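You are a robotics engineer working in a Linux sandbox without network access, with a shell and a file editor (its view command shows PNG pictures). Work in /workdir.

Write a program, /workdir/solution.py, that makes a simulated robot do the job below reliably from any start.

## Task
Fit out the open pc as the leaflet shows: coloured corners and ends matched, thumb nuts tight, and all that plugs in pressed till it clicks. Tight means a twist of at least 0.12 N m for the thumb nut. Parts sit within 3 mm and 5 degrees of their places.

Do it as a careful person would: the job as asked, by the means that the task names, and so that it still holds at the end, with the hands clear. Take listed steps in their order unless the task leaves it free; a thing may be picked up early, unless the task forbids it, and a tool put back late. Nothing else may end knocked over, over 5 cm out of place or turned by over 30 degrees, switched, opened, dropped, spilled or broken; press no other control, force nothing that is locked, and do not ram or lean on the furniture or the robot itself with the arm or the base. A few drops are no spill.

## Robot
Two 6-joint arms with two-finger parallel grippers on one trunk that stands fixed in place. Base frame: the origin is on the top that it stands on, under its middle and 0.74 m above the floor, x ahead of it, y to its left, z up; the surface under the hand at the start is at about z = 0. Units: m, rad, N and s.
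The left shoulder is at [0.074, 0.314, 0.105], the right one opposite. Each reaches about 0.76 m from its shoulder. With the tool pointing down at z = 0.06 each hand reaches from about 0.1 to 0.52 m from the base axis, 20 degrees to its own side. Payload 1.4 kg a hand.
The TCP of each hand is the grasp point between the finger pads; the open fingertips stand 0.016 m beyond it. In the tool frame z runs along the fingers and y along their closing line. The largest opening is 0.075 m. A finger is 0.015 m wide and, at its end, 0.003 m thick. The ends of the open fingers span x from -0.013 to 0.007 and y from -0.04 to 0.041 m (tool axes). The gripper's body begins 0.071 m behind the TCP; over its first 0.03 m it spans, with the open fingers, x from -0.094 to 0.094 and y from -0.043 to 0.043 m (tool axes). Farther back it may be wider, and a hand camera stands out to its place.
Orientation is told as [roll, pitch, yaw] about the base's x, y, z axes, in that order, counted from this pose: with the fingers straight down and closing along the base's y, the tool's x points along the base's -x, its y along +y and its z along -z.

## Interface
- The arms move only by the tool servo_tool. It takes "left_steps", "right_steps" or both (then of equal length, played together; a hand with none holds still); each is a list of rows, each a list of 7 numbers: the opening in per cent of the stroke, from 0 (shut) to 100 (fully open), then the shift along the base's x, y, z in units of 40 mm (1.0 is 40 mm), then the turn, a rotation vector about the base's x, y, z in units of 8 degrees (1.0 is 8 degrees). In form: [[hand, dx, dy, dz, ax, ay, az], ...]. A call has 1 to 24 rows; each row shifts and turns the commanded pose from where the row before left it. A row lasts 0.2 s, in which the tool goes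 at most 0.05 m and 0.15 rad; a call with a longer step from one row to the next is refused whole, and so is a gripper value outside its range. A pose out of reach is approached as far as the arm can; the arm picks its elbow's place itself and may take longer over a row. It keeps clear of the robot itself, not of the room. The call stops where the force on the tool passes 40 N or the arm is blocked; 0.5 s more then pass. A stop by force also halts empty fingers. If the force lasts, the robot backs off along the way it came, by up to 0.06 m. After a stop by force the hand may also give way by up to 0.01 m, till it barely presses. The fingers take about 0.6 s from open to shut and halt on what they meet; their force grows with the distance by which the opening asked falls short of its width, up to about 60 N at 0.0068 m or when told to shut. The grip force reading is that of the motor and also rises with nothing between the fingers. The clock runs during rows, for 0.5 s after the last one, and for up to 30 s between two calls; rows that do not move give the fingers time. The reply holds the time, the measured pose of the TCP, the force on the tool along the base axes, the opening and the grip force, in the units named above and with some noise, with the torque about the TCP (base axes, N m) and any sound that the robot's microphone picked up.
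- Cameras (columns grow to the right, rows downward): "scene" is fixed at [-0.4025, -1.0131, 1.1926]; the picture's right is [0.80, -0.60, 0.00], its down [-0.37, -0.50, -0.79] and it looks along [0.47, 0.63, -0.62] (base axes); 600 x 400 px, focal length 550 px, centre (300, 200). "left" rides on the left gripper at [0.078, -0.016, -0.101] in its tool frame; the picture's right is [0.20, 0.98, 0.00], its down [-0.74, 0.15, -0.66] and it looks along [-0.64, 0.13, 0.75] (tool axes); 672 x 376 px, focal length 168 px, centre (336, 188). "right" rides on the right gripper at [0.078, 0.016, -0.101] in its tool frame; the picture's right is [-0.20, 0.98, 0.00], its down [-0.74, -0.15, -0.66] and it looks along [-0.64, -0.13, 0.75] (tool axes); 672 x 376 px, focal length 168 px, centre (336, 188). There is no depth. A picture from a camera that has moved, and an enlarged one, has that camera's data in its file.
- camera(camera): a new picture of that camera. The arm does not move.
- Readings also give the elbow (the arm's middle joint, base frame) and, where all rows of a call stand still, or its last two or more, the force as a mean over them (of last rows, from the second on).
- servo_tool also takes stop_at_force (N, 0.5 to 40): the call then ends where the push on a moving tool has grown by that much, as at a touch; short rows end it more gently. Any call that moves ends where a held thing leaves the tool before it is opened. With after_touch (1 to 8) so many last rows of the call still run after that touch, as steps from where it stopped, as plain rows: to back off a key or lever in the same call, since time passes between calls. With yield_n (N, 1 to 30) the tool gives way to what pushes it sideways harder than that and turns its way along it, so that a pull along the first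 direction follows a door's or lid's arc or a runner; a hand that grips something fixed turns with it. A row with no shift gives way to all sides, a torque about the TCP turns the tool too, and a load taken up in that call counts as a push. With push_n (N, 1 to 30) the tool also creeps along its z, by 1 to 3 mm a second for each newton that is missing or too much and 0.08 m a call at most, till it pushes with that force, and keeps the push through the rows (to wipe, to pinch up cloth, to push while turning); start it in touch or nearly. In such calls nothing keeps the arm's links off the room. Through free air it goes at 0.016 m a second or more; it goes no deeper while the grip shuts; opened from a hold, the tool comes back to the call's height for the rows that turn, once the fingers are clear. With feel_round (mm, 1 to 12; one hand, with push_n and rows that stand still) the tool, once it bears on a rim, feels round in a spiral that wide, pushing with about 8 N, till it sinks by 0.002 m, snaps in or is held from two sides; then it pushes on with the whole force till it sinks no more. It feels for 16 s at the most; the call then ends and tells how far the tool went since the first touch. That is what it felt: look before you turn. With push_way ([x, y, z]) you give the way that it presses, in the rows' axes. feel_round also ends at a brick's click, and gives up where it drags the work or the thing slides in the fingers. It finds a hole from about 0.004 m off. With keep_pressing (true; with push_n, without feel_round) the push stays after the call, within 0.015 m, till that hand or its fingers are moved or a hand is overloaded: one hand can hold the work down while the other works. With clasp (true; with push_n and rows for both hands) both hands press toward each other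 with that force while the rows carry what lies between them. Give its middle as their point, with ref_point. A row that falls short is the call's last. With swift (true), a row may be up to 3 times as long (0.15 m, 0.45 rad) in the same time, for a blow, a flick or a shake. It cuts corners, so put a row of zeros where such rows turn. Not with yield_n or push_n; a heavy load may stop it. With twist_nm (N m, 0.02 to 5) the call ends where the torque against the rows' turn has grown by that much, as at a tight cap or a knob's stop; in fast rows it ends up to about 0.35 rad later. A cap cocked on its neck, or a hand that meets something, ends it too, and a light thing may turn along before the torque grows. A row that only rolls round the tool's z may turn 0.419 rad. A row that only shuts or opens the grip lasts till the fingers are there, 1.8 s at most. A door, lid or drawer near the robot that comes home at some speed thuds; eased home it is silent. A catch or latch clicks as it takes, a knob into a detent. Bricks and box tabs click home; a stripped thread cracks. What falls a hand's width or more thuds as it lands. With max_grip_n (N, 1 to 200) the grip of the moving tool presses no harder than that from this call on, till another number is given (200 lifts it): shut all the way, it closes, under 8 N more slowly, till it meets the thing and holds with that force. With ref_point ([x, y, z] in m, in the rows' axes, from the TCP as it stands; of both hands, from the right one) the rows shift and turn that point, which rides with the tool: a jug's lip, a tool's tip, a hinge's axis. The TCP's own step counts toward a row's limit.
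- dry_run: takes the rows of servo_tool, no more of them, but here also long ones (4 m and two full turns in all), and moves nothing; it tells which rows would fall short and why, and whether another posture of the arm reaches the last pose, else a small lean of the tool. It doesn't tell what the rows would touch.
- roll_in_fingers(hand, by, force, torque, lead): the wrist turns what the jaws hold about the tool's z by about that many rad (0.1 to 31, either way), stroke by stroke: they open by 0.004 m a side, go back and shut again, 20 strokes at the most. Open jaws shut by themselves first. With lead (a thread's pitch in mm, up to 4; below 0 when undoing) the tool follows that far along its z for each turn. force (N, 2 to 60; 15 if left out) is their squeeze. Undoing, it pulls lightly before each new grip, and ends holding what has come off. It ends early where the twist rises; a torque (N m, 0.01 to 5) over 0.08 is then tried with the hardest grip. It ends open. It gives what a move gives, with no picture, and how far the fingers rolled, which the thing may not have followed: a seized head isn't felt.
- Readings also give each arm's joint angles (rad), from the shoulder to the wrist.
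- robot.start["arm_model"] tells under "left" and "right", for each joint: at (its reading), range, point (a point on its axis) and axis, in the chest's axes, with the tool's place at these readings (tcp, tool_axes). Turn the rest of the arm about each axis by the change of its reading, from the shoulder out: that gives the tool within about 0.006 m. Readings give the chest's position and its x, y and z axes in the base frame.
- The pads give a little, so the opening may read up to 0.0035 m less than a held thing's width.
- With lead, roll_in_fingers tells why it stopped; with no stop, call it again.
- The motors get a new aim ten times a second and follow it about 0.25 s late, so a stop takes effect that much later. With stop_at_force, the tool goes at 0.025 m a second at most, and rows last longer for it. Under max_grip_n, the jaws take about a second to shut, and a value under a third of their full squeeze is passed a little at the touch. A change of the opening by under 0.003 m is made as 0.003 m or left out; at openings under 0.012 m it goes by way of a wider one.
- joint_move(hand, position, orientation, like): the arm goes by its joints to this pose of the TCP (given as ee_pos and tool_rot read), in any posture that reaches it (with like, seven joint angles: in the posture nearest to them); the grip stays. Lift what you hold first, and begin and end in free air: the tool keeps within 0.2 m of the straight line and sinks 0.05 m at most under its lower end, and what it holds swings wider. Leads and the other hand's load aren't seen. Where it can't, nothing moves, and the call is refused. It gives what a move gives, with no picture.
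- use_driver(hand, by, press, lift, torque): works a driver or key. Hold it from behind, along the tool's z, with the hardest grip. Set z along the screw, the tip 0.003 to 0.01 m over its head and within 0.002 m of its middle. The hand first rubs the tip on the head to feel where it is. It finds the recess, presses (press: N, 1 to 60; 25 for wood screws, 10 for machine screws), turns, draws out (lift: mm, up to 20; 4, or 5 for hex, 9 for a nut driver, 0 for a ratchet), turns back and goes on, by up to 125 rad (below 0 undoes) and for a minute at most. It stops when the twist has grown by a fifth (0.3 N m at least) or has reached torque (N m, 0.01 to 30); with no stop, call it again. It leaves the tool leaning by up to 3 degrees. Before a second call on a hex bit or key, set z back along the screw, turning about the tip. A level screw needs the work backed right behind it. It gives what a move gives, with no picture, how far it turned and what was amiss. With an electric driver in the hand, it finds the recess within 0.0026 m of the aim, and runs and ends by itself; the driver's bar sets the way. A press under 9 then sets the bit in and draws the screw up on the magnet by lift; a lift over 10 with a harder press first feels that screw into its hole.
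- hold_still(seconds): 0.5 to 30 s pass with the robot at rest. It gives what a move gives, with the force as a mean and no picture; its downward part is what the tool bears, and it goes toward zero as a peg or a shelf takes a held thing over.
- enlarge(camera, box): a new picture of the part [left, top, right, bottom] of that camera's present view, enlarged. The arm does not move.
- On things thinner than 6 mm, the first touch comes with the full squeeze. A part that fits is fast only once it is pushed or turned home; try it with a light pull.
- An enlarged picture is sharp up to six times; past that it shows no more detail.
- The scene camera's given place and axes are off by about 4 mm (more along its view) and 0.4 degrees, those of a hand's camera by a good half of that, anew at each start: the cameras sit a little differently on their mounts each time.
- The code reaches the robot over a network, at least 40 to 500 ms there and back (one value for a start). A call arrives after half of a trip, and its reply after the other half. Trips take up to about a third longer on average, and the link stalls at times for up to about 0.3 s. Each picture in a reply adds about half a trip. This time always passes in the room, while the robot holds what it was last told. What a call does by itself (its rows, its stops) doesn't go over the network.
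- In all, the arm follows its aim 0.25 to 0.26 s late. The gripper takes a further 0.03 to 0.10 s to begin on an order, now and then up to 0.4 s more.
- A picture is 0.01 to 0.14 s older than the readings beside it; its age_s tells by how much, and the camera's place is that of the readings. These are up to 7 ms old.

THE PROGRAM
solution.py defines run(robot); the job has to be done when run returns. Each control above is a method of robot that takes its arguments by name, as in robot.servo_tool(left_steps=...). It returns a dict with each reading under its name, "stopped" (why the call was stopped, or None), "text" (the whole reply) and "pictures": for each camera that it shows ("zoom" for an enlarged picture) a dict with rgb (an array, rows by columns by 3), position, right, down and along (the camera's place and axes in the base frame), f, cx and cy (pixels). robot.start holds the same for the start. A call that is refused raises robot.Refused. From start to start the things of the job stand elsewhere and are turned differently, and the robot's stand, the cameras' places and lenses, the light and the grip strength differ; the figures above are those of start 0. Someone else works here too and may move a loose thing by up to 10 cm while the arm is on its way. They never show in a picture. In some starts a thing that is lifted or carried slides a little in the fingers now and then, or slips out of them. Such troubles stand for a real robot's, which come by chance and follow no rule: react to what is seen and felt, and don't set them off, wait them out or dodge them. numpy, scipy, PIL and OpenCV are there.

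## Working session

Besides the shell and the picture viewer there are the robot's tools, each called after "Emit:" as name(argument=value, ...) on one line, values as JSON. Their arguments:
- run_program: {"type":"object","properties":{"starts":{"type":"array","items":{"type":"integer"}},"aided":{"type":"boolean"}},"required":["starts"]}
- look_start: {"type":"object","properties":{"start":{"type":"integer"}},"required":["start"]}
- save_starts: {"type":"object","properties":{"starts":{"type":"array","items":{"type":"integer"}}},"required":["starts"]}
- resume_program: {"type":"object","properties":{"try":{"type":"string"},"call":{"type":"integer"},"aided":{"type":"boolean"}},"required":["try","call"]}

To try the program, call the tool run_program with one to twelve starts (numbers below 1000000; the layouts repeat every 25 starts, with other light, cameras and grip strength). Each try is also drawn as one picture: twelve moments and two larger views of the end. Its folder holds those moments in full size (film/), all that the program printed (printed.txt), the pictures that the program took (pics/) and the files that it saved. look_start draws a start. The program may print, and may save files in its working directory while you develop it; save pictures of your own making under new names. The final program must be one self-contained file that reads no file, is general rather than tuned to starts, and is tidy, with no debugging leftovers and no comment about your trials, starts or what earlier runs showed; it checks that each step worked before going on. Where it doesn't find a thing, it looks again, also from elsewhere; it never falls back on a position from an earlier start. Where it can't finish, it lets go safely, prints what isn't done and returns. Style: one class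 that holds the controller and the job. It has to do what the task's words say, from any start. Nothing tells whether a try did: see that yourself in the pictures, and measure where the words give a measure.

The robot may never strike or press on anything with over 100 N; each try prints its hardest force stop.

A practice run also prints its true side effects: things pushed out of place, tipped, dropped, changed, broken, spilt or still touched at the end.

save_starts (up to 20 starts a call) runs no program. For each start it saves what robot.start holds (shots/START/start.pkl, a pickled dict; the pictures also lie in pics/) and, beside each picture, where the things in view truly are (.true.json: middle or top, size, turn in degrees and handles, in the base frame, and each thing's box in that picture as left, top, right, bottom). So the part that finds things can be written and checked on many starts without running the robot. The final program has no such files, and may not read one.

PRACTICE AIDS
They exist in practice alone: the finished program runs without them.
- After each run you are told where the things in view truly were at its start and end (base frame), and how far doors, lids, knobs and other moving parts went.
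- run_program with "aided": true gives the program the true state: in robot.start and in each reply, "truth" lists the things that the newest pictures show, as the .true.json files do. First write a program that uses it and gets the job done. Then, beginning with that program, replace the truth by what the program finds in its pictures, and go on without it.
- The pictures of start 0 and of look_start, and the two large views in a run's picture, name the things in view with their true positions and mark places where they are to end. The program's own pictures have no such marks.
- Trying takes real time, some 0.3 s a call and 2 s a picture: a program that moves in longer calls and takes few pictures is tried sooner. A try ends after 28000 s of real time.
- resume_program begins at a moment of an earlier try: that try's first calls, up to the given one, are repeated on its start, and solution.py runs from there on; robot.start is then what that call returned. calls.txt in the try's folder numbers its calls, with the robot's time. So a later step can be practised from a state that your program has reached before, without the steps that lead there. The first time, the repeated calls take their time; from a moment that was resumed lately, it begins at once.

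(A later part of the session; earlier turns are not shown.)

```bash
cd /workdir; cat src/g_robot.py src/k_work.py
```

```text
# ---------------------------------------------------------------- the job

class Trouble(Exception):
    """A step did not go as planned."""


class Assembler:
    """Drives both arms, keeps track of the things on the table and fits the parts into the PC."""

    def __init__(self, robot):
        self.robot = robot
        self.random = np.random.default_rng(0)
        self.arms = [Record(name=name, side=side, offsets=np.zeros(6), play=np.zeros(6), trim=np.zeros(6), load=None,
                            opening=STROKE, joints=unchain(side, read_pose(robot.start, name)), white=None)
                     for name, side in (("left", 1), ("right", -1))]
        self.clicks = 0
        self.attempt = None    # the arm last sent to work, and its joint angles there
        self.setbacks = []    # the attempts that failed in the step at hand
        self.note(robot.start)
        for arm in self.arms:
            arm.aim = read_pose(robot.start, arm.name)
            whole = robot.start["pictures"][arm.name]
            arm.given_mount = arm.mount = inverse(arm.aim) @ camera_pose(whole)
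            arm.lens = Record(f=whole["f"], centre=np.array([whole["cx"], whole["cy"]]),
                              size=np.array(whole["rgb"].shape[1::-1]))
        self.stand = np.eye(4)
        self.pc = Record(shape=pc_shape(), pose=None)
        self.kinds = part_kinds()
        self.things = []
        self.fixtures = relief([(fixtures_shape(), np.eye(4))], np.zeros(MAP_SIZE))[..., 0] * np.float32(1e-4)
        self.clutter = np.zeros(MAP_SIZE // 2, np.float32)
        self.ground = self.fixtures
        self.levels = None

    # ------------------------------------------------------------ where the arms are

    def note(self, reply):
        """Takes in the readings of a reply."""
        for arm in self.arms:
            joints = read_joints(reply, arm.name, arm.side)
            arm.play = np.clip(arm.play - (joints - arm.joints), -PLAY, PLAY)
            arm.joints = joints
            arm.width = reply[arm.name + "_gripper_width"]
            arm.force = np.array(reply[arm.name + "_wrist_force"])
            arm.torque = np.array(reply[arm.name + "_ft_torque"])
        self.clicks += "snap" in str(reply.get("heard"))
        return reply

    def other(self, arm):
        return self.arms[arm is self.arms[0]]

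    def links(self, arm, joints):
        """Where the arm truly is at these readings."""
        joints = joints + arm.offsets
        links = chain(arm.side, joints + sag(arm.side, joints))
        return Record(tool=self.stand @ links.tool, points=apply(self.stand, links.points))

    def tool(self, arm):
        return self.links(arm, arm.joints + arm.play).tool

    def solve(self, arm, tool):
        """The readings at which the tool truly has this pose."""
        joints = unchain(arm.side, inverse(self.stand) @ tool)
        return joints - sag(arm.side, joints) - arm.offsets

    def reach(self, arm, joints):
        return np.minimum(leeway(joints), leeway(joints + arm.offsets))

    def scene(self, without=()):
        """The shapes and poses of all that is known to rest on the table or in the PC."""
        held = [arm.load.part for arm in self.arms if arm.load]
        return [(thing.shape, thing.pose) for thing in [self.pc] + self.things
                if thing.pose is not None and not any(thing is t for t in [*without, *held])]

    def chart(self, *without):
        self.levels = relief(self.scene(without), self.ground)

    def room(self, arm, joints, opening, load=None, company=None):
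        """The least distance of the arm and its load from the things and from company, at each row of joints."""
        links = self.links(arm, joints)
        hand = hand_skin(arm.side)
        points = hand_points(arm.side, links.tool, opening)
        room = (room_over(self.levels, points, np.where(hand.room > 0, 1, 2.5)) - hand.room).min(-1)
        _, upper, elbow, pitch, wrist, _ = np.moveaxis(links.points[..., None, :], -3, 0)
        limbs = np.concatenate([elbow + k * (pitch - elbow) for k in np.linspace(0, 1, 6)] + [wrist], -2)
        room = np.minimum(room, room_over(self.levels, limbs).min(-1) - 0.04)
        rough = points[..., hand.room > 3 * MM, :]
        if load:
            carried = apply(links.tool @ load.pose, load.part.shape.skin)
            room = np.minimum(room, room_over(self.levels, carried).min(-1))
            rough = np.concatenate([rough, carried], -2)
        room = np.minimum(room, room_along(upper, elbow, rough).min(-1) - 0.04)
        barred = room_to_trunk(arm.side, joints, opening)
        room = np.where(barred < 0, np.minimum(room, barred), room)
        if company:
            room = np.minimum(room, self.room_from(company, np.concatenate([points, rough], -2), limbs))
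        return room

    def room_from(self, arm, points, limbs):
        """The least distance of each row of points, and of limbs around them, from this arm."""
        links = self.links(arm, arm.joints)
        joints = np.r_[links.points[1:5], [apply(links.tool, [-0.044, 0, -0.1])]]
        bones = list(zip(joints, joints[1:]))
        room = np.min([room_along(a, b, limbs).min(-1) - 0.09 for a, b in bones]
                      + [room_along(a, b, points[..., ::5, :]).min(-1) - 0.055 for a, b in bones[:3]], 0)
        near = length(points[:, 0] - links.tool[:3, 3]) < 0.35
        if near.any():
            local = apply(inverse(links.tool), points[near])
            beside = room_beside(hand_solids(arm.side, round(arm.width, 3)), local)
            if arm.load:
                beside = np.minimum(beside, room_beside(arm.load.part.shape.bulk, apply(inverse(arm.load.pose), local)))
            room[near] = np.minimum(room[near], beside.min(-1))
        return room

    # ------------------------------------------------------------ moving

    def send(self, arm, aims, rest=0, **options):
        """Commands these read poses, a row each; gives the reply of the last call."""
        aims = np.concatenate([[arm.aim], aims, np.repeat([aims[-1] if len(aims) else arm.aim], rest, 0)])
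        turns = log_rot(aims[1:, :3, :3] @ np.swapaxes(aims[:-1, :3, :3], 1, 2)) / (8 * DEG)
        shifts = np.diff(aims[:, :3, 3], axis=0) / 0.04
        rows = np.c_[np.full(len(turns), arm.opening / STROKE * 100), shifts, turns]
        for first in range(0, len(rows), 24):
            batch = aims[first:first + 25]
            reply = self.note(self.robot.servo_tool(**{arm.name + "_steps": rows[first:first + 24].tolist()}, **options))
            reply["short"] = any("out of reach" in key for key in reply)
            arm.aim = batch[-1]
            if reply["stopped"] or reply["short"]:
                arm.aim = chain(arm.side, arm.joints).tool
                break
        return reply

    def glide(self, arm, waypoints, pace=1.0, rest=0, **options):
        """Moves through these joint angles, easing in and out."""
        corners = np.r_[[unchain(arm.side, arm.aim)], waypoints]
        dense = np.concatenate([np.linspace(a, b, 20, endpoint=False) for a, b in zip(corners, corners[1:])]
                               + [corners[-1:]])
        tools = chain(arm.side, dense).tool
        steps = gap(tools[:-1], tools[1:])
        effort = np.r_[0, np.cumsum(np.maximum(length(steps[:, :3]) / 0.135, length(steps[:, 3:]) / 0.045) + 1e-9)]
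        count = max(1, math.ceil(effort[-1] / pace + min(1.5, effort[-1])))
        speeds = np.minimum(1, np.minimum(np.arange(count) + 0.8, count - np.arange(count) - 0.3) / 2)
        speeds = np.minimum(speeds * effort[-1] / speeds.sum(), 1)
        marks = np.cumsum(speeds)
        if marks[-1] < effort[-1] - 1e-6:
            marks = np.linspace(0, effort[-1], count + 1)[1:]
        joints = np.stack([np.interp(marks, effort, column) for column in dense.T], -1)
        reply = self.send(arm, chain(arm.side, joints).tool, rest, **options)
        if reply["short"] or (reply["stopped"] and not options):
            raise Trouble(f"the {arm.name} arm was held up: {reply['stopped'] or 'out of reach'}")
        return reply

    def anchor(self, arm):
        """Sets the command to where the hand is, in free air, so that it is known from here on."""
        here = chain(arm.side, arm.joints).tool
        angles = Rotation.from_matrix(here[:3, :3] @ DOWNWARD).as_euler("xyz")
        try:
            self.note(self.robot.joint_move(hand=arm.name, position=here[:3, 3].tolist(), orientation=angles.tolist(),
                                            like=np.insert(arm.joints, 2, 0).tolist()))
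            arm.aim = here
        except self.robot.Refused:
            pass

    def route(self, arm, goal):
        """Waypoints from here to these joint angles that keep the arm clear, or None."""
        start, opening = arm.joints, max(arm.opening, arm.width) if not arm.load else arm.width
        ends = self.room(arm, np.array([start, goal]), opening, arm.load, self.other(arm))
        tips = chain(arm.side, np.array([start, goal])).tool[:, :3, 3]

        def clear(a, b):
            joints = np.linspace(a, b, int(np.abs((b - a) * [2, 2, 2, 1.5, 1, 0.6]).max() / 0.07) + 3)
            away = length(chain(arm.side, joints).tool[:, None, :3, 3] - tips)
            needed = np.minimum(0.022, (ends - 2 * MM + 0.2 * away).min(1))
            return self.reach(arm, b) > min(0.01, self.reach(arm, goal) - 1e-3) and (
                self.room(arm, joints, opening, arm.load, self.other(arm)) >= needed).all()

        if clear(start, goal):
            return [goal]
        lifts = [np.array([0, -up, back, -0.3 * back, 0, 0]) for up, back in ((0.15, 0), (0.3, 0.15), (0.45, 0.4))]
        lifts += [self.random.normal([0, -0.3, 0.1, -0.2, 0, 0], [0.15, 0.2, 0.3, 0.2, 0.2, 0.1]) for _ in range(14)]
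        leaving, arriving = [start], [goal]
        for lift in lifts:
            if clear(start, start + lift):
                leaving.append(start + lift)
                for via in arriving:
                    if clear(start + lift, via):
                        return [start + lift, via, goal]
            if self.reach(arm, goal + lift) > 0.01 and clear(goal + lift, goal):
                arriving.append(goal + lift)
                for via in leaving:
                    if clear(via, goal + lift):
                        return [via, goal + lift, goal]
        return None

    def travel(self, arm, goal, rest=0):
        waypoints = self.route(arm, goal)
        if waypoints is None:
            raise Trouble(f"no clear way for the {arm.name} arm")
        self.glide(arm, waypoints, rest=rest)

    def posture(self, arm, heading, radius, height, tilt):
        """Joint angles with the hand at this radius and heading (outward is positive) from its shoulder."""
        turn = spin(Z, arm.side * heading)
        place = shoulder(arm.side) * [1, 1, 0] + turn @ [radius, 0, height]
        return unchain(arm.side, pose(turn @ spin(Y, -tilt) @ DOWNWARD, place))

    def parking(self, arm):
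        return self.posture(arm, 0.7, 0.18, 0.24, 0.45)

    def park(self, arm):
        goal = self.parking(arm)
        if np.abs(goal - arm.joints).max() > 0.1:
            self.travel(arm, goal)

    def grip(self, arm, opening, **options):
        arm.opening = float(np.clip(opening, 0, STROKE))
        return self.send(arm, np.zeros((0, 4, 4)), 1, **options)

    # ------------------------------------------------------------ looking

    def picture(self, arm, middle, zoom):
        """An enlarged picture from this hand, around a pixel of its whole view."""
        size = arm.lens.size
        half = size / 2 / np.clip(zoom, 1.01, 6)
        middle = np.clip(middle, half + 0.01, size - half - 0.01)
        shot = self.robot.enlarge(camera=arm.name, box=[*(middle - half), *(middle + half)])["pictures"]["zoom"]
        joints = unchain(arm.side, camera_pose(shot) @ inverse(arm.given_mount)) + arm.play
        tool = self.links(arm, joints).tool
        return Record(arm=arm, joints=joints, tool=tool, pose=tool @ arm.mount, own=self.robot_scene(arm, tool),
                      rgb=cv2.GaussianBlur(np.asarray(shot["rgb"], np.uint8), (0, 0), 0.7), white=arm.white,
                      f=shot["f"], centre=np.array([shot["cx"], shot["cy"]]), size=size)

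    def robot_scene(self, arm, tool):
        """What a hand's camera may see of the robot: its own fingers and upper arm, and the other arm."""
        other = self.other(arm)
        theirs = self.links(other, other.joints + other.play)
        return ([(fingers_shape(round(arm.width, 4)), tool), (hand_shape(other.side, round(other.width, 4)), theirs.tool)]
                + arm_scene(self.links(arm, arm.joints))[:1] + arm_scene(theirs))

    def look_at(self, arm, points, spare=0.0):
        """A picture from this hand that holds these points, with some m to spare around them."""
        lens = arm.lens
        local = apply(inverse(self.tool(arm) @ arm.mount), points)
        pixels = np.clip(project(lens, local), 0, lens.size)
        extent = np.ptp(pixels, axis=0) + 2 * spare * lens.f / np.median(local[:, Z])
        return self.picture(arm, (pixels.min(0) + pixels.max(0)) / 2, (lens.size / np.maximum(extent, 1)).min())

    def viewpoints(self, arm, targets, distances, lowest=0.35):
        """Joint angles, spread at random, from which the hand's camera sees a target past its fingers."""
        count = len(targets)
        draw = lambda low, high: self.random.uniform(low, high, count)
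        heading, rise = draw(-math.pi, math.pi), np.arcsin(draw(lowest, 1))
        ray = -np.stack([np.cos(rise) * np.cos(heading), np.cos(rise) * np.sin(heading), np.sin(rise)], -1)
        in_camera = axes_from([0, -0.55, 1], [0, 1, 0])
        turn = axes_from(ray, self.random.normal(size=(count, 3))) @ in_camera.T
        joints = self.solve(arm, pose(turn, targets - ray * draw(*distances)[:, None]) @ inverse(arm.mount))
        return joints[(self.reach(arm, joints) > 0.08) & (np.abs(joints[:, 4] - math.pi / 2) < 0.8)]

    # ------------------------------------------------------------ moving finely

    def ease(self, arm, joints, rest=3, **options):
        """A short smooth move of the command to these joint angles."""
        start = unchain(arm.side, arm.aim)
        step = gap(arm.aim, chain(arm.side, joints).tool)
        count = 4 + int(max(length(step[:3]) / 0.06, length(step[3:]) / 0.02))
        shares = (1 - np.cos(np.arange(1, count + 1) * math.pi / count)) / 2
        reply = self.send(arm, chain(arm.side, start + shares[:, None] * (joints - start)).tool, rest, **options)
        if reply["short"] or (reply["stopped"] and not options):
            raise Trouble(f"the {arm.name} arm was held up: {reply['stopped'] or 'out of reach'}")
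        return reply

    def step_to(self, arm, tool):
        """Moves toward this pose and learns by how much the joints trail; gives what is left to go."""
        joints = self.solve(arm, tool)
        self.ease(arm, joints + arm.trim)
        arm.trim = np.clip(arm.trim + 0.8 * (joints - arm.joints - arm.play), -0.1, 0.1)
        here = self.tool(arm)
        trace('   step z %.1f left' % (here[2, 3] / MM), (tool - here)[:3, 3] / MM, 'rot', gap(here, tool)[:3] / DEG, 'F', arm.force, 'lead', (unchain(arm.side, arm.aim) - arm.joints) * 1e3, level=2)  #dbg
        return Record(shift=(tool - here)[:3, 3], turn=length(gap(here, tool)[:3]))

    def strain(self, arm, way):
        """The force with which the hand pushes this way, beyond what friction may take."""
        here = self.tool(arm)
        slope = (self.solve(arm, shifted(here, MM * way)) - self.solve(arm, here)) / MM
        return (STIFFNESS * (unchain(arm.side, arm.aim) - arm.joints)) @ slope - FRICTION @ np.abs(slope)

    def relax(self, arm):
        """Takes the push off the hand and leaves it where it is."""
        arm.trim = np.zeros(6)
        self.ease(arm, arm.joints, 2)

    def steer(self, arm, tool, within, weights=1):
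        """Brings the tool to this pose in free air."""
        for _ in range(7):
            left = self.step_to(arm, tool)
            if length(left.shift * weights) < within and left.turn < 12 * within:
                break

    def creep(self, arm, tool, stride):
        """Goes straight to this pose step by step; gives how far short of it something stopped the hand."""
        start = self.tool(arm)[:3, 3]
        way, distance = unit(tool[:3, 3] - start), length(tool[:3, 3] - start)
        left = distance
        for _ in range(int(distance / stride) + 10):
            before = left
            self.step_to(arm, shifted(tool, -way * max(left - stride, 0)))
            left = (tool[:3, 3] - self.tool(arm)[:3, 3]) @ way
            if left < 0.6 * MM or (before - left < 0.4 * stride and self.strain(arm, way) > 1):
                break
        return left

    def press(self, arm, most):
        """Presses the held part down ever harder, till it clicks or the force is at its most; tells whether it clicked."""
        joints, clicks = arm.joints, self.clicks
        lean = lambda force: self.ease(arm, joints + deflection(arm.side, joints, -force * UP), 2, max_grip_n=200)
        for force in (8, 16, 22, 27, 31, 35, 38, 41, 44, 47, 50):
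            stopped = lean(force)["stopped"]
            trace('   press', force, 'moved', (self.tool(arm) - self.links(arm, joints).tool)[:3, 3] / MM, 'F', arm.force, level=1.5)  #dbg
            if stopped or self.clicks > clicks or arm.force[Z] > most or force > 1.4 * most:
                break
        trace('pressed', force, 'F', arm.force, 'click' if self.clicks > clicks else 'silent')  #dbg
        if not stopped:
            lean(3)
        self.relax(arm)
        return self.clicks > clicks

    def withdraw(self, arm, shift, rest=0):
        """Moves the hand straight by this shift, as far as the arm reaches."""
        joints = self.solve(arm, shifted(self.tool(arm), np.linspace(0, 1, 9)[1:, None] * shift))
        joints = joints[np.minimum.accumulate(self.reach(arm, joints + arm.trim)) > 0.005]
        if len(joints):
            self.glide(arm, joints + arm.trim, 0.3, rest)

    def go_near(self, arm, tool):
        """Brings the tool to this pose by a clear way and lets it settle there."""
        joints = self.solve(arm, tool)
        self.attempt = arm, joints
        if np.abs(joints - arm.joints).max() > 0.12:
            self.travel(arm, joints)
            arm.trim = np.zeros(6)
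        self.steer(arm, tool, 3 * MM)
```

```bash
cd /workdir; cat src/j_plan.py src/l_look.py
```

```text
    # ------------------------------------------------------------ choosing grips

    def rate(self, arm, tools, widths, rise):
        """What it costs to have the open hand at each of these poses and to lift it from there."""
        joints = self.solve(arm, tools)
        ease = np.minimum(self.reach(arm, joints), self.reach(arm, self.solve(arm, shifted(tools, rise * UP))))
        chosen = np.nonzero((ease > 0.03) & (tools[:, Z, Z] < -0.5) & (np.abs(tools[:, Z, Y]) < 0.75))[0]
        other = self.other(arm)
        parked = Record(**{**vars(other), "joints": self.parking(other), "load": None})
        costs = np.full(len(tools), np.inf)
        for batch in np.array_split(chosen, len(chosen) // 100 + 1) if len(chosen) else []:
            room = self.room(arm, joints[batch], widths[batch] + 2 * SLACK, None, parked)
            costs[batch] = np.where(room > 0.5 * MM, 4 * MM / (np.abs(room) + MM) + 0.04 / ease[batch], np.inf)
        return costs + self.distrust(arm, joints)

    def distrust(self, arm, joints):
        """What it costs to come near postures in which something went wrong; it also makes the plans vary."""
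        near = [3 * np.exp(-(length(joints - tried) / 0.4) ** 2) for who, tried in filter(None, self.setbacks) if who is arm]
        return sum(near) + 0.5 * len(self.setbacks) * self.random.random(len(joints))

    def rate_picks(self, arm, kind, frames, grips):
        """What it costs to pick a part up or set it down, for each of its poses and each grip."""
        tools = frames[:, None] @ grips.pose
        lever = length((apply(tools, PAD) - apply(frames, kind.shape.middle)[:, None])[..., :2])
        costs = self.rate(arm, tools.reshape(-1, 4, 4), np.tile(grips.width, len(frames)), HOVER)
        return costs.reshape(lever.shape) + (lever / 0.06) ** 2 + 2 * (1 + tools[..., Z, Z])

    def rate_seats(self, arm, kind, frames, grips):
        """What it costs to press a part home, for each of its poses there and each grip."""
        tools = frames[:, None] @ grips.pose
        lever = length(apply(grips.pose, PAD)[:, :2]) / (0.012 + 0.25 * kind.shape.high[:2].max())
        costs = self.rate(arm, tools.reshape(-1, 4, 4), np.tile(grips.width, len(frames)), kind.entry + 0.012)
        return costs.reshape(len(frames), -1) + (lever ** 2 + 8 * (1 + tools[..., Z, Z])) * (0.25 + kind.force / 48)

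    def seat_poses(self, kind, seat):
        return self.pc.pose @ pose(position=seat) @ kind.turns

    def plan(self, part, seat):
        """The cheapest way to bring a part to its seat: a record of its cost, the first hold and what follows."""
        kind, count = part.kind, len(part.kind.turns)
        self.chart(part)
        seats = self.seat_poses(kind, seat)
        ends = {arm.name: np.tile(self.rate_seats(arm, kind, seats, kind.grips[:len(kind.grips) // count]).min(0), count)
                for arm in self.arms}
        holds = []
        for arm in self.arms:
            if arm.load:
                grips = as_grips([(inverse(arm.load.pose), arm.load.width)])
                holds = [Record(arm=arm, grip=grips[0], cost=0, end=self.rate_seats(arm, kind, seats, grips).min())]
                break
            costs = self.rate_picks(arm, kind, part.pose[None], kind.grips)[0]
            holds += [Record(arm=arm, grip=kind.grips[k], cost=costs[k], end=ends[arm.name][k]) for k in cheapest(costs)]
        plans = [Record(cost=hold.cost + hold.end, hold=hold, then=functools.partial(self.insert, hold.arm, seat))
                 for hold in holds]
        best = min(plans + [Record(cost=np.inf)], key=lambda plan: plan.cost)
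        holds.sort(key=lambda hold: hold.cost)
        holds = [hold for arm in self.arms for hold in [h for h in holds if h.arm is arm][:12]]
        floor = min([hold.cost for hold in holds] + [np.inf]) + min(costs.min() for costs in ends.values())
        for extra, planner in ((3, self.plan_relay), (4, self.plan_handover), (8, self.plan_return)):
            if floor + extra < best.cost:
                for plan in planner(kind, holds, ends):
                    plan.cost += extra
                    best = min(best, plan, key=lambda p: p.cost)
        trace('plan', kind.name, 'holds', [sum(h.arm is a for h in holds) for a in self.arms], 'ends', np.array([e.min() for e in ends.values()]), 'cost %.1f' % best.cost, *([best.hold.arm.name, best.then.func.__name__] if best.cost < 99 else []))  #dbg
        return best

    def free_spots(self, kind, count):
        """Poses in which a part can stand on the bare table, the handiest for both arms first."""
        places = np.array([(x, y, 0) for x in np.arange(0.1, 0.5, 0.015) for y in np.arange(-0.5, 0.5, 0.015)])
        radius = length(kind.shape.high[:2]) + 0.006
        disc = np.array([spin(Z, angle)[:, X] * r for angle in np.arange(0, 6.28, 0.3) for r in np.arange(0, radius, 0.006)])
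        room = room_over(self.levels, places[:, None] + disc + 2 * MM * UP, 20).min(1)
        awkward = np.max([length(places - shoulder(side)) for side in (1, -1)], 0) - 4 * room
        spots = []
        for place in places[np.argsort(awkward)][room[np.argsort(awkward)] > 5 * MM]:
            if len(spots) < count and all(length(place - spot) > 0.04 for spot in spots):
                spots.append(place)
        return pose(spin(Z, np.arange(12) * 30 * DEG), np.reshape(spots, (-1, 1, 3))).reshape(-1, 4, 4)

    def plan_relay(self, kind, holds, ends):
        """Plans in which the part is set down on the table and taken up anew."""
        spots = self.free_spots(kind, 6) if kind.stands else []
        if len(spots):
            onward = np.full(len(spots), np.inf)
            for arm in self.arms:
                chosen = cheapest(ends[arm.name][:len(kind.grips) // len(kind.turns)])[:8]
                if len(chosen):
                    costs = self.rate_picks(arm, kind, spots, kind.grips[chosen]) + ends[arm.name][chosen]
                    onward = np.minimum(onward, costs.min(1))
            for hold in holds:
                costs = self.rate_picks(hold.arm, kind, spots, as_grips([hold.grip]))[:, 0] + onward
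                yield Record(cost=hold.cost + costs.min(), hold=hold,
                             then=functools.partial(self.set_down, hold.arm, spots[costs.argmin()]))

    def handovers(self, giver, held, grips, costs, tries=8):
        """The cheapest of these grips in which the other hand can take a part over, each with its meeting."""
        chosen = cheapest(costs)[:400]
        room = room_between(giver.side, held, grips[chosen])
        costs = np.where(room > 2 * MM, costs[chosen] + 6 * MM / np.maximum(room, MM), np.inf)
        for k in cheapest(costs)[:tries]:
            joints = self.meeting(giver, held, grips[chosen[k]])
            if joints is not None:
                yield Record(cost=costs[k], grip=grips[chosen[k]], joints=joints)

    def plan_handover(self, kind, holds, ends):
        """Plans in which the other hand takes the part over and fits it."""
        for hold in holds:
            for way in itertools.islice(self.handovers(hold.arm, hold.grip, kind.grips, ends[self.other(hold.arm).name]), 1):
                yield Record(cost=hold.cost + way.cost, hold=hold,
                             then=functools.partial(self.hand_over, hold.arm, way.joints, way.grip))

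    def plan_return(self, kind, holds, ends):
        """Plans in which the other hand holds the part while the first takes a new grip."""
        between = kind.grips[self.random.permutation(len(kind.grips))[:400]]
        lever = length(apply(between.pose, PAD) - kind.shape.middle) / 0.06
        for arm in self.arms:
            own, other = [hold for hold in holds if hold.arm is arm][:4], self.other(arm)
            for last in cheapest(ends[arm.name][:len(kind.grips) // len(kind.turns)])[:4] if own else []:
                room = room_between(arm.side, kind.grips[last], between)
                costs = np.where(room > 3 * MM, ends[arm.name][last] + lever ** 2 + 6 * MM / np.maximum(room, MM), np.inf)
                for hold in own:
                    for way in self.handovers(arm, hold.grip, between, costs):
                        if self.meeting(other, way.grip, kind.grips[last]) is not None:
                            yield Record(cost=hold.cost + way.cost, hold=hold,
                                         then=functools.partial(self.hand_over, arm, way.joints, way.grip))
                            break

    def meeting(self, giver, held, grip):
        """The giver's joint angles at which the other hand can come to this grip, or None."""
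        taker = self.other(giver)
        tools = meeting_poses(giver.side)
        theirs = tools @ inverse(held.pose) @ grip.pose
        joints = [self.solve(arm, np.stack([own, own @ BACK], 1)) for arm, own in ((giver, tools), (taker, theirs))]
        ease = np.minimum(self.reach(giver, joints[0]), self.reach(taker, joints[1])).min(1)
        doubts = self.distrust(giver, joints[0][:, 0]) + self.distrust(taker, joints[1][:, 1])
        for k in np.argsort(0.6 * tools[:, Z, 3] - np.minimum(ease, 0.3) + 0.05 * doubts)[:10]:
            if ease[k] > 0.08 and all(
                    self.room(arm, own[k], width).min() > 0.025 and self.room(arm, own[k], width, None, Record(
                        **{**vars(self.other(arm)), "joints": others[k, 0], "load": None, "width": across})).min() > 2 * MM
                    for arm, own, others, width, across in ((giver, *joints, held.width, grip.width),
                                                            (taker, *joints[::-1], grip.width, held.width))):
                return joints[0][k, 0]
        return None

    # ------------------------------------------------------------ looking closely

    def look_over(self, arm, shape, frame, spare):
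        return self.look_at(arm, apply(frame, shape.bulk[0].points), spare)

    def post_witness(self, arm, shape, frame):
        """Brings the other hand to where its camera sees a shape from the side; gives a list of the hands that see it."""
        other, links = self.other(arm), self.links(arm, arm.joints)
        points = apply(frame, shape.skin[::len(shape.skin) // 20 + 1])
        middle = points.mean(0)
        joints = self.viewpoints(other, np.tile(middle, (6000, 1)), (0.18, 0.55), 0.35 if middle[Z] < 0.1 else -0.2)[:400]
        sights = (self.links(other, joints).tool @ other.mount)[:, :3, 3] - middle
        lines = points + np.geomspace(0.008, 0.16, 8)[:, None, None, None] * unit(sights)[:, None]
        free = (room_over(self.levels, lines) >= 0) & (room_along(*links.points[2:4], lines) > 0.04)
        free &= room_beside(hand_solids(arm.side, round(arm.width, 3)), apply(inverse(links.tool), lines)) > 0
        parallax = length(np.cross(unit(sights), unit((links.tool @ arm.mount)[:3, 3] - middle)))
        worth = free.all(0).mean(1) * parallax * (0.7 + np.abs(unit(sights) @ links.tool[:3, Y]))
        options = joints[np.argsort(-worth / np.maximum(length(sights), 0.28))[:60]]
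        for goal in options[self.room(other, options, other.opening, None, arm) > 0.04][:4] if len(options) else []:
            waypoints = self.route(other, goal)
            if waypoints:
                self.glide(other, waypoints, rest=3)
                return [arm, other]
        trace('NO WITNESS', len(joints))  #dbg
        return [arm]

    def inspect(self, arm, part):
        """Tells from close by where a resting part is; gives how far that is from where it was thought to be."""
        kind, before = part.kind, part.pose
        view, = self.prepare([self.look_over(arm, part.shape, part.pose, 0.02)], [part])
        others = self.scene([part])
        merit = lambda seen: seen.found * math.sqrt(max(seen.look, 0))
        rest = lambda frame: bedded(kind, frame, view.pose[:3, 3])
        best = max((weigh([view], kind, rest(frame), others) for frame in [before] + mistakable(kind, before)), key=merit)
        if merit(best) < 0.3:
            near = lambda points: length(points - apply(before, part.shape.middle)) < 0.04
            best = max(best, detect([view], kind, near, others, self.random) or best, key=merit)
        trace('inspect', kind.name, 'found %.2f look %.2f' % (best.found, best.look), steps(before, best.pose), 'at', best.pose[:3, 3] / MM)  #dbg
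        shot([view], part.shape, best.pose, others, 'inspect')  #dbg
        if merit(best) < 0.12:
            self.lose(part, "is not where it was")
        part.pose = aligned(kind, rest(best.pose), before)
        return length(apply(part.pose, part.shape.skin) - apply(before, part.shape.skin)).max()

    def lose(self, part, why):
        part.last, part.pose, part.seat = apply(part.pose, part.shape.middle), None, None
        raise Trouble(f"the {part.kind.name} {why}")

    def feel_load(self, arm):
        """Checks that the part is still between the fingers; gives its pose."""
        load = arm.load
        load.part.pose = self.tool(arm) @ load.pose
        if arm.width < max(load.width - 5.5 * MM, 2.5 * MM) and arm.width < 0.6 * load.width:
            arm.load = None
            load.part.kind = tumbled(load.part.kind)
            self.lose(load.part, "slipped out of the fingers")
        return load.part.pose

    def fit_load(self, arm, views, others):
        """Tells from these views, its own hand's first, how a part sits in the fingers."""
        load, tool = arm.load, views[0].tool
        spread = about(pose(position=-PAD) @ load.pose, doubt([1, 3, 1], [2, 0.8, 2])) / (1 if len(views) > 1 else 6)
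        seen = home_in(views, load.part.shape, tool @ load.pose, spread, others, self.random, 0.9, 4)
        trace('load', load.part.kind.name, 'views %d found %.2f width %.1f' % (len(views), seen.found, arm.width / MM), steps(pose(position=PAD), aligned(load.part.kind, inverse(tool) @ seen.pose, load.pose) @ inverse(load.pose) @ pose(position=PAD)))  #dbg
        shot(views, load.part.shape, seen.pose, others, 'load')  #dbg
        if seen.found > 0.2:
            load.pose = aligned(load.part.kind, inverse(tool) @ seen.pose, load.pose)

    def check_load(self, arm, witness=False):
        """Looks how the part sits in the fingers, in free air."""
        shape, frame = arm.load.part.shape, self.feel_load(arm)
        hands = self.post_witness(arm, shape, frame) if witness else [arm]
        views = [self.look_over(arm, shape, self.feel_load(arm), 0.015)]
        for other in hands[1:]:
            fingers, tool = fingers_shape(round(arm.width, 4)), views[0].tool
            side = self.look_at(other, np.r_[apply(frame, shape.skin), apply(tool, fingers.skin)], 0.01)
            holder = side.own.pop(1)
            if register(side, fingers, tool, apply(tool, PAD), [(shape, frame)], self.random) > 0.2:
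                side.own.append(holder)
                views.append(side)
        self.fit_load(arm, views, [])

    def base_of(self, kind):
        return next((t for t in self.things if t.kind and t.kind.name == kind.base), self.pc)

    def seat_views(self, hands, part, frame):
        """Pictures of a part and its seat from these hands, each laid onto what the part is fitted to."""
        base, views = self.base_of(part.kind), []
        points = np.r_[apply(part.pose, part.shape.skin), apply(frame, np.c_[0.05 * np.array(SIGNS), np.zeros(4)])]
        for hand in hands:
            view = self.look_at(hand, points, 0.008)
            others = self.scene([base, part]) + [(part.shape, part.pose)]
            found = register(view, base.shape, base.pose, frame[:3, 3], others, self.random)
            shot([view], base.shape, base.pose, others, 'base')  #dbg
            if found > 0.2:
                views.append(view)
            elif not views:
                raise Trouble(f"the seat of the {part.kind.name} could not be made out")
        return views

    def sight_seat(self, hands, frame):
        """Looks at the held part over its seat; gives the seat's pose as the first hand's readings have it."""
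        arm = hands[0]
        self.feel_load(arm)
        views = self.seat_views(hands, arm.load.part, frame)
        self.fit_load(arm, views, self.scene())
        return self.links(arm, views[0].joints).tool @ inverse(views[0].tool) @ frame

    def check_seated(self, hands, part, frame, clicked=False):
        """Looks at a part that was let go in its seat; tells by how much it stands too high."""
        views = self.seat_views(hands, part, frame)
        others, shape = self.scene([part]), part.shape
        seen = home_in(views, shape, part.pose, about(pose(position=-shape.middle), doubt(1.5, 1.5)), others, self.random, 0.4, 4)
        part.pose = aligned(part.kind, seen.pose, frame)
        off = gap(frame, part.pose)
        trace('seated', part.kind.name, 'views %d found %.2f' % (len(views), seen.found), steps(frame, part.pose))  #dbg
        shot(views, shape, part.pose, others, 'seated')  #dbg
        if seen.found < 0.15 and not clicked:
            part.kind = tumbled(part.kind)
            self.lose(part, "is not to be seen in its seat")
        if not clicked and (length(off[3:5]) > 3.5 * MM or length(off[:2]) > part.kind.slant):
            part.kind, part.seat = tumbled(part.kind), None
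            raise Trouble(f"the {part.kind.name} sits askew")
        return off[5]
```

```bash
cd /workdir; cat src/m_hand.py src/n_job.py exp/dev.py exp/full.py
```

```text
    # ------------------------------------------------------------ handling the parts

    def close_on(self, arm, part, width):
        """Shuts the fingers and checks that the part is between them."""
        opening = arm.opening
        self.grip(arm, 0)
        self.grip(arm, 0)
        trace('closed width %.1f for %.1f' % (arm.width / MM, width / MM), level=1 if abs(arm.width - width + MM) > MM else 2)  #dbg
        if not -4.5 * MM < arm.width - width < 2.5 * MM:
            self.grip(arm, opening)
            raise Trouble(f"the fingers missed the {part.kind.name}")

    def grasp(self, arm, part, grip):
        self.close_on(arm, part, grip.width)
        arm.load = Record(part=part, pose=inverse(grip.pose), width=grip.width)

    def release(self, arm):
        load, arm.load = arm.load, None
        load.part.pose = self.tool(arm) @ load.pose
        self.grip(arm, load.width + 2 * SLACK)

    def take(self, arm, part, grip):
        """Picks a part up, unless a close look shows it to lie otherwise."""
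        self.chart()
        self.park(self.other(arm))
        self.grip(arm, grip.width + 2 * SLACK)
        across = (part.pose @ grip.pose)[:3, Y]
        way = unit(UP - across * across[Z])
        self.go_near(arm, shifted(part.pose @ grip.pose, HOVER * way))
        if self.inspect(arm, part) > 5 * MM:
            return
        self.steer(arm, shifted(part.pose @ grip.pose, 0.75 * HOVER * way), 1.5 * MM)
        if self.creep(arm, part.pose @ grip.pose, 8 * MM) > 3 * MM:
            raise Trouble(f"the fingers met something over the {part.kind.name}")
        self.grasp(arm, part, grip)
        self.withdraw(arm, HOVER * UP, 3)
        self.check_load(arm)

    def set_down(self, arm, frame):
        """Stands the held part on the table."""
        self.park(self.other(arm))
        self.go_near(arm, shifted(frame @ inverse(arm.load.pose), 0.5 * HOVER * UP))
        self.check_load(arm)
        if self.creep(arm, shifted(frame @ inverse(arm.load.pose), -4 * MM * UP), 5 * MM) > 9 * MM:
            raise Trouble(f"something lies where the {arm.load.part.kind.name} was to be set down")
        self.relax(arm)
        self.release(arm)
        self.withdraw(arm, HOVER * UP)

    def hand_over(self, giver, joints, grip):
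        """Passes the held part to the other hand."""
        taker, part = self.other(giver), giver.load.part
        self.chart()
        self.park(taker)
        self.grip(taker, grip.width + 2 * SLACK)
        self.go_near(giver, self.links(giver, joints).tool)
        before = giver.load.pose
        self.check_load(giver, witness=True)
        if length(apply(giver.load.pose @ grip.pose, PAD) - apply(before @ grip.pose, PAD)) > 6 * MM:
            return
        frame = self.feel_load(giver)
        self.go_near(taker, frame @ grip.pose @ BACK)
        for back in (0.6, 0):
            self.feel_load(giver)
            view = self.look_over(taker, part.shape, frame, 0.02)
            spread = about(pose(position=-part.shape.middle), doubt(0.6, 3 if back else 1.5))
            seen = home_in([view], part.shape, frame, spread, [], self.random, 0.3)
            trace('offer found %.2f' % seen.found, steps(frame, seen.pose))  #dbg
            shot([view], part.shape, seen.pose, [], 'offer')  #dbg
            frame = seen.pose if seen.found > 0.2 else frame
            if self.creep(taker, frame @ grip.pose @ pose(position=[0, 0, -back * HOVER]), 8 * MM) > 3 * MM:
                raise Trouble(f"the {taker.name} hand could not get at the {part.kind.name}")
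        self.grasp(taker, part, grip)
        self.release(giver)
        self.withdraw(giver, -HOVER * self.tool(giver)[:3, Z])
        self.park(giver)
        self.check_load(taker)

    def insert(self, arm, seat):
        """Brings the held part over its seat and presses it home, unless a look shows that its grip won't do."""
        load, part, kind = arm.load, arm.load.part, arm.load.part.kind
        self.chart()
        self.park(self.other(arm))
        frames = self.seat_poses(kind, seat)
        costs = lambda: self.rate_seats(arm, kind, frames, as_grips([(inverse(load.pose), load.width)]))
        seen = frame = frames[costs().argmin()]
        over = lambda height: shifted(seen, height * UP) @ inverse(load.pose)
        height = lambda: apply(inverse(seen) @ self.tool(arm) @ load.pose, part.shape.foot)[:, Z].max()
        self.go_near(arm, over(kind.entry + 0.012))
        hands = self.post_witness(arm, part.shape, shifted(frame, kind.entry * UP))
        seen = self.sight_seat(hands, frame)
        if np.isinf(costs().min()):
            return
        self.steer(arm, over(kind.entry + 0.007), 1.5 * MM)
        seen = self.sight_seat(hands, frame)
        for aside in PECKS:
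            seen = shifted(seen, frame[:3, :2] @ aside)
            self.creep(arm, over(kind.entry + 0.003), 4 * MM)
            self.steer(arm, over(kind.entry + 0.003), 0.5 * MM, [1, 1, 0.25])
            self.creep(arm, over(-3 * MM), 3 * MM)
            trace('touch', steps(seen, self.tool(arm) @ load.pose), 'height %.1f' % (height() / MM))  #dbg
            seen = self.sight_seat(hands, frame)
            trace('  seen', steps(seen, self.tool(arm) @ load.pose), 'height %.1f' % (height() / MM))  #dbg
            self.relax(arm)
            if height() < 0.7 * kind.entry:
                break
        else:
            raise Trouble(f"the {kind.name} does not go into its seat")
        clicked = any(self.press(arm, kind.force) for _ in range(3 if kind.clicks else 1))
        if kind.clicks and not clicked:
            raise Trouble(f"the {kind.name} does not click")
        self.feel_load(arm)
        self.release(arm)
        part.pose = frame @ inverse(seen) @ part.pose
        self.withdraw(arm, 0.7 * HOVER * UP, 3)
        if self.check_seated(hands, part, frame, clicked) > kind.proud + 2.2 * MM and not clicked:
            part.kind = tumbled(kind)
            raise Trouble(f"the {kind.name} stands too high")
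        part.seat = seat

    def plan_strokes(self, nut):
        """The arm that can turn a nut farthest in one grip, and the tool's poses on that stroke in the nut's axes."""
        self.chart(nut)
        turns = pose(spin(Z, np.arange(0, -360, -10) * DEG), [0, 0, 0.0295])
        best = Record(worth=0)
        for arm, tilt in itertools.product(self.arms, range(0, 41, 8)):
            grips = turns @ pose(spin(Y, -tilt * DEG) @ DOWNWARD) @ pose(position=[0, 0, -TIP])
            free = np.isfinite(self.rate(arm, self.pc.pose @ pose(position=nut.seat) @ grips, np.full(36, 0.022), 0.02))
            order = np.roll(np.arange(36), -free.argmin())
            run = max(np.split(order, np.nonzero(~free[order])[0]), key=len)[1:20]
            best = max(best, Record(worth=(len(run) - 1) * (1 - tilt / 55), arm=arm, grips=grips[run], tilt=tilt), key=lambda r: r.worth)
        if best.worth == 0:
            raise Trouble("no way was found to turn the thumb nut")
        trace('strokes', best.arm.name, 'tilt', best.tilt, 'run', len(best.grips))  #dbg
        return best.arm, best.grips

    def stroke(self, arm, nut, tools):
        """Grips a nut, turns it through these poses and goes back open; gives the angle and whether the twist stopped it."""
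        self.steer(arm, tools[0], 1.2 * MM, [1, 1, 0.6])
        self.close_on(arm, nut, 0.0165)
        start, joints = self.tool(arm), self.solve(arm, tools)
        reply = self.glide(arm, (joints + deflection(arm.side, joints, -3 * UP))[1:], rest=1, twist_nm=TIGHT)
        reached = length(gap(tools, self.tool(arm))[:, :3]).argmin()
        angle = length(gap(start, self.tool(arm))[:3])
        trace('stroke %.0f' % (angle / DEG), 'tq', arm.torque[2] * 1e3, 'F', arm.force, (self.tool(arm) - tools[reached])[:3, 3] / MM, reply['stopped'] or '', level=1.5)  #dbg
        self.relax(arm)
        self.grip(arm, 0.033)
        self.glide(arm, self.solve(arm, shifted(tools[reached::-1], 2 * MM * UP)))
        return angle, "twist" in str(reply["stopped"]) or "torque" in str(reply["stopped"])

    def tighten(self, nut):
        """Screws a nut down on its stud; tells whether it is tight."""
        arm, grips = self.plan_strokes(nut)
        frame = self.pc.pose @ pose(position=nut.seat)
        self.chart()
        self.park(self.other(arm))
        self.grip(arm, 0.033)
        self.go_near(arm, shifted(frame @ grips[0], 0.7 * HOVER * UP))
        view, = self.seat_views([arm], nut, frame)
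        seen = self.links(arm, view.joints).tool @ inverse(view.tool) @ frame
        left = max(gap(frame, nut.pose)[5], 0)
        tools = lambda: shifted(seen, max(left, 0) * UP) @ grips
        if self.creep(arm, tools()[0], 8 * MM) > 4 * MM:
            raise Trouble("the fingers met something over the thumb nut")
        stops = 0
        while stops < 2 and left > -3 * MM:
            angle, stopped = self.stroke(arm, nut, tools())
            left -= PITCH * max(angle, 0.5) / (2 * math.pi)
            stops = stops + 1 if stopped else 0
        trace('tightened: left %.1f stops %d' % (left / MM, stops))  #dbg
        self.withdraw(arm, 0.7 * HOVER * UP)
        self.anchor(arm)
        nut.pose = shifted(frame, max(left, 0) * UP)
        hands = self.post_witness(arm, nut.shape, frame)
        return self.check_seated(hands, nut, frame) < 1.8 * MM and stops == 2

    # ------------------------------------------------------------ the steps of the leaflet

    def recover(self):
        """Eases both hands off whatever they touch and takes them clear."""
        self.chart()
        for arm in sorted(self.arms, key=lambda arm: bool(arm.load)):
            try:
                self.relax(arm)
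                tool, other = self.tool(arm), self.other(arm)
                room = lambda tools: self.room(arm, self.solve(arm, tools), arm.width, arm.load, other)
                if room(tool[None])[0] < 0.02:
                    ways = HOVER * np.array([UP, -tool[:3, Z]])
                    self.withdraw(arm, ways[(room(shifted(tool, ways / 3)) + room(shifted(tool, ways))).argmax()])
                self.anchor(arm)
                if not arm.load:
                    self.park(arm)
            except Trouble as trouble:
                print(f"While clearing the hands, {trouble}.")

    def persist(self, step, *arguments):
        """Repeats a step till it tells that it is done, and clears the hands after each setback."""
        self.setbacks = []
        for _ in range(30):
            try:
                if step(*arguments):
                    return
            except (Trouble, self.robot.Refused) as trouble:
                print(f"Trying again: {trouble}.")
                save(self, 'trouble')  #dbg
                self.recover()
                self.setbacks.append(self.attempt)
                if len(self.setbacks) > SETBACKS:
                    raise Trouble(trouble) from None
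        raise Trouble("it does not get on")

    def advance(self, kind, seat):
        """Does the next thing that brings a part of this kind into this seat; tells whether it is home."""
        parts = [thing for thing in self.things if thing.kind and thing.kind.name == kind.name]
        for part in parts:
            if part.seat is not None and np.array_equal(part.seat, seat):
                return not kind.proud or self.tighten(part)
            if part.pose is None and (part.last is not None or all(p.pose is None or p.seat is not None for p in parts)):
                self.look_for(part)
        held = [arm.load.part for arm in self.arms if arm.load and self.feel_load(arm) is not None]
        loose = [part for part in parts if part.seat is None and part.pose is not None]
        blocking = [part for part in loose if length(part.pose[:2, 3] - apply(self.pc.pose, seat)[:2]) < 0.015]
        if not loose:
            raise Trouble(f"no {kind.name} was found")
        part, plan = min(((part, self.plan(part, seat)) for part in held or blocking or loose), key=lambda pair: pair[1].cost)
        if plan.cost == np.inf:
            if not held:
                self.look_around(apply(part.pose, part.shape.middle), 0.1, 3, [part])
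            raise Trouble(f"no way was found to fit the {kind.name}")
        if held:
            plan.then()
        else:
            self.take(plan.hold.arm, part, plan.hold.grip)
        return False

    def let_go(self):
        """Puts what is held down on the table, gently, and takes both hands away."""
        for arm in self.arms:
            try:
                if arm.load:
                    self.chart()
                    load = arm.load
                    turns = np.array([spin(Z, yaw * DEG) @ spin(Y, tilt * DEG) @ DOWNWARD @ load.pose[:3, :3]
                                      for yaw in range(0, 360, 45) for tilt in (-30, 0, 30)])
                    points = apply(pose(turns), load.part.shape.skin)
                    middles = np.c_[points.mean(1)[:, :2], points[..., Z].min(1)]
                    spots = self.free_spots(load.part.kind, 6)[::12, None, :3, 3]
                    frames = pose(turns, spots - middles).reshape(-1, 4, 4)
                    grips = as_grips([(inverse(load.pose), load.width)])
                    self.set_down(arm, frames[self.rate_picks(arm, load.part.kind, frames, grips).argmin()])
            except (Trouble, self.robot.Refused, ValueError) as trouble:
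                print(f"While letting go, {trouble}.")
        self.recover()

    def get_ready(self):
        """Finds the PC, learns the arms' errors on it and takes stock of the table."""
        views = [view for arm in self.arms for view in self.sweep(arm, (0.6, -0.1, -0.8))]
        self.find_pc(views)
        self.calibrate()
        self.take_stock(views)
        return True

    def work(self):
        """Does the job in the leaflet's order."""
        steps = [(kind, seat) for kind in self.kinds for seat in kind.seats]
        try:
            self.wake()
            self.persist(self.get_ready)
            while steps:
                self.persist(self.advance, *steps[0])
                steps.pop(0)
            print("The PC is fitted out.")
        except (Trouble, self.robot.Refused) as trouble:
            print(f"Stopped: {trouble}. Not fitted: {', '.join(kind.name for kind, _ in steps)}.")
        self.let_go()


def run(robot):
    Assembler(robot).work()

# ---- development harness
import pickle as _pk, time as _tm, os as _os, sys as _sys, resource as _rs, glob as _gl, zlib as _zl, traceback as _tb
np.set_printoptions(precision=1, suppress=True, linewidth=200)
class Counter:
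    def __init__(s, robot, n=0): s.r=robot; s.n=n; s.start=robot.start; s.Refused=robot.Refused; s.t=0; s.truth={}
    def __getattr__(s, k):
        f=getattr(s.r,k)
        def call(**a):
            s.n+=1; r=f(**a); s.t=r.get('time_s',s.t)
            if r.get('heard') and r['heard']!='snap': print('[%d] HEARD'%s.n,r['heard'])
            if r.get('stopped') and 'twist_nm' not in a: print('[%d] STOPPED'%s.n,r['stopped'])
            if 'truth' in r: s.truth=r['truth']
            return r
        return call
def bare(shapes):
    keep=[(s,s.templates) for s in shapes]
    for s in shapes: s.templates={}
    return keep
def save(a, name):
    if not hasattr(a.robot,'n'): return
    d=dict(a.__dict__); d['robot']=d['levels']=None
    keep=bare(list({id(s):s for s in [a.pc.shape]+[k.shape for k in a.kinds]+[t.shape for t in a.things]}.values()))
    open(f'state_{a.robot.n:04d}_{name}.pkl','wb').write(_zl.compress(_pk.dumps((d, a.robot.n)),1))
    for s,t in keep: s.templates=t
def restore(robot, path):
    raw=open(sorted(_gl.glob(path if path[0]=='/' else '/workdir/runs/'+path))[-1],'rb').read()
    d,n=_pk.loads(raw if raw[0]==0x80 else _zl.decompress(raw)); a=Assembler.__new__(Assembler); a.__dict__=d; a.robot=Counter(robot,n); CUR[0]=a
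    a.kinds=part_kinds(); new={k.name:k for k in a.kinds+holder_kinds()}; a.pc.shape=pc_shape()
    for t in a.things:
        if t.kind: t.kind=tumbled(new[t.kind.name]) if t.kind.leans>1 else new[t.kind.name]; t.shape=t.kind.shape
        t.__dict__.setdefault('last',None); t.__dict__.setdefault('seat',None)
    for arm in a.arms: arm.__dict__.setdefault('trim',np.zeros(6))
    d.setdefault('clicks',0); d['setbacks']=d.get('setbacks') or []; d.setdefault('attempt',None); d.setdefault('clutter',np.where(a.ground>a.fixtures,a.ground,0)[::2,::2])
    a.chart(); return a
def plot(a, name='map.png'):
    im=relief(a.scene(),a.ground)[...,0]/1e4; im=cv2.applyColorMap(np.uint8(np.clip(np.sqrt(im/.1),0,1)*255),cv2.COLORMAP_TURBO)
    y=int((a.pc.pose[1,3]-MAP_LOW[1])/CELL); cv2.imwrite(name,im[90:460,max(0,y-290):y+290][::-1,::-1])
LEVEL=1.5; CUR=[None]; LOG=[None]; KEEP=True
def trace(*a,level=1):
    if level<=LEVEL: print('[%d]'%(CUR[0].robot.n if CUR[0] and hasattr(CUR[0].robot,'n') else 0),*a)
def steps(a,b): return gap(a,b)*np.repeat([1/DEG,1/MM],3)
def name_of(shape):
    a=CUR[0]
    return 'pc' if shape is a.pc.shape else next((t.kind.name if t.kind else 'leaflet' for t in a.things if t.shape is shape),None)
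def shot(views,shape,frame,others,name):
    n=CUR[0].robot.n
    for k,view in enumerate(views):
        im=(255*(view.rgb/255.)**0.7).astype(np.uint8)
        for p in outline(view,[(s,inverse(view.pose)@f) for s,f in [(shape,frame)]+view.own+others],1500,4).pixels: im[int(p[1]),int(p[0])]=(255,0,255)
        im=np.ascontiguousarray(im[::-1,::-1,::-1]); cv2.putText(im,'%d %s %s'%(n,name,view.arm.name),(4,16),0,0.6,(0,255,255),1); cv2.imwrite('v%04d_%s%d.jpg'%(n,name,k),im,[1,80])
    if KEEP:
        vs=[dict(rgb=cv2.imencode('.jpg',v.rgb,[1,95])[1],pose=v.pose,tool=v.tool,joints=v.joints,white=v.white,f=v.f,centre=v.centre,size=v.size,arm=v.arm.name) for v in views]
        arms=[dict(joints=x.joints,play=x.play,width=x.width) for x in CUR[0].arms]
        _pk.dump(dict(n=n,name=name,views=vs,arms=arms,shape=name_of(shape),frame=frame,others=[(name_of(s),f) for s,f in others]),open('views.pk','ab'))
def job(a, only=None):
    """All steps not yet done; goes on after a failed one."""
    out=[]
    for i,k in enumerate(a.kinds):
        for j,seat in enumerate(k.seats):
            there=[t for t in a.things if t.kind and t.kind.name==k.name and t.seat is not None and np.abs(t.seat-seat).max()<.005]
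            if (only and (i,j) not in only and i not in only) or (there and (not k.proud or getattr(there[0],'tight',0))): continue
            n=a.robot.n; print('== %d.%d'%(i,j),k.name)
            try:
                a.persist(a.advance,k,seat); out.append('%d.%d:%d%s'%(i,j,a.robot.n-n,'/%d'%len(a.setbacks) if a.setbacks else ''))
                for t in a.things: t.tight=t.seat is not None
            except Exception as e:
                print('FAILED',k.name,repr(e)); out.append('%d.%d:FAIL'%(i,j))
                if not isinstance(e,Trouble): print(_tb.format_exc()[-900:]); save(a,'crash')
                a.let_go()
                if any(x.load for x in a.arms): break
            save(a,'after_%d_%d'%(i,j))
    a.let_go()
    return 'RESULT '+' '.join(out)+' calls %d time %.0f cpu %.0f MB %d'%(a.robot.n,a.robot.t,_tm.process_time(),_rs.getrusage(0).ru_maxrss>>10)
def quietly(f):
    old=_sys.stdout; _sys.stdout=open('log.txt','w',1)
    try: r=f()
    except Exception: r=_tb.format_exc()[-900:]; print(r)
    else: print(r)
    _sys.stdout=old; print(r)
def fresh(robot,only=None):
    a=CUR[0]=Assembler(Counter(robot)); a.wake(); a.persist(a.get_ready); plot(a); save(a,'stock')
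    print('pc',a.pc.pose[:2,3]*1e3,' '.join('%s %.2f'%(t.kind.name[:4],t.seen.merit if t.seen else 0) for t in a.things if t.kind))
    return job(a,only)

def run(robot):
    quietly(lambda: fresh(robot))
```

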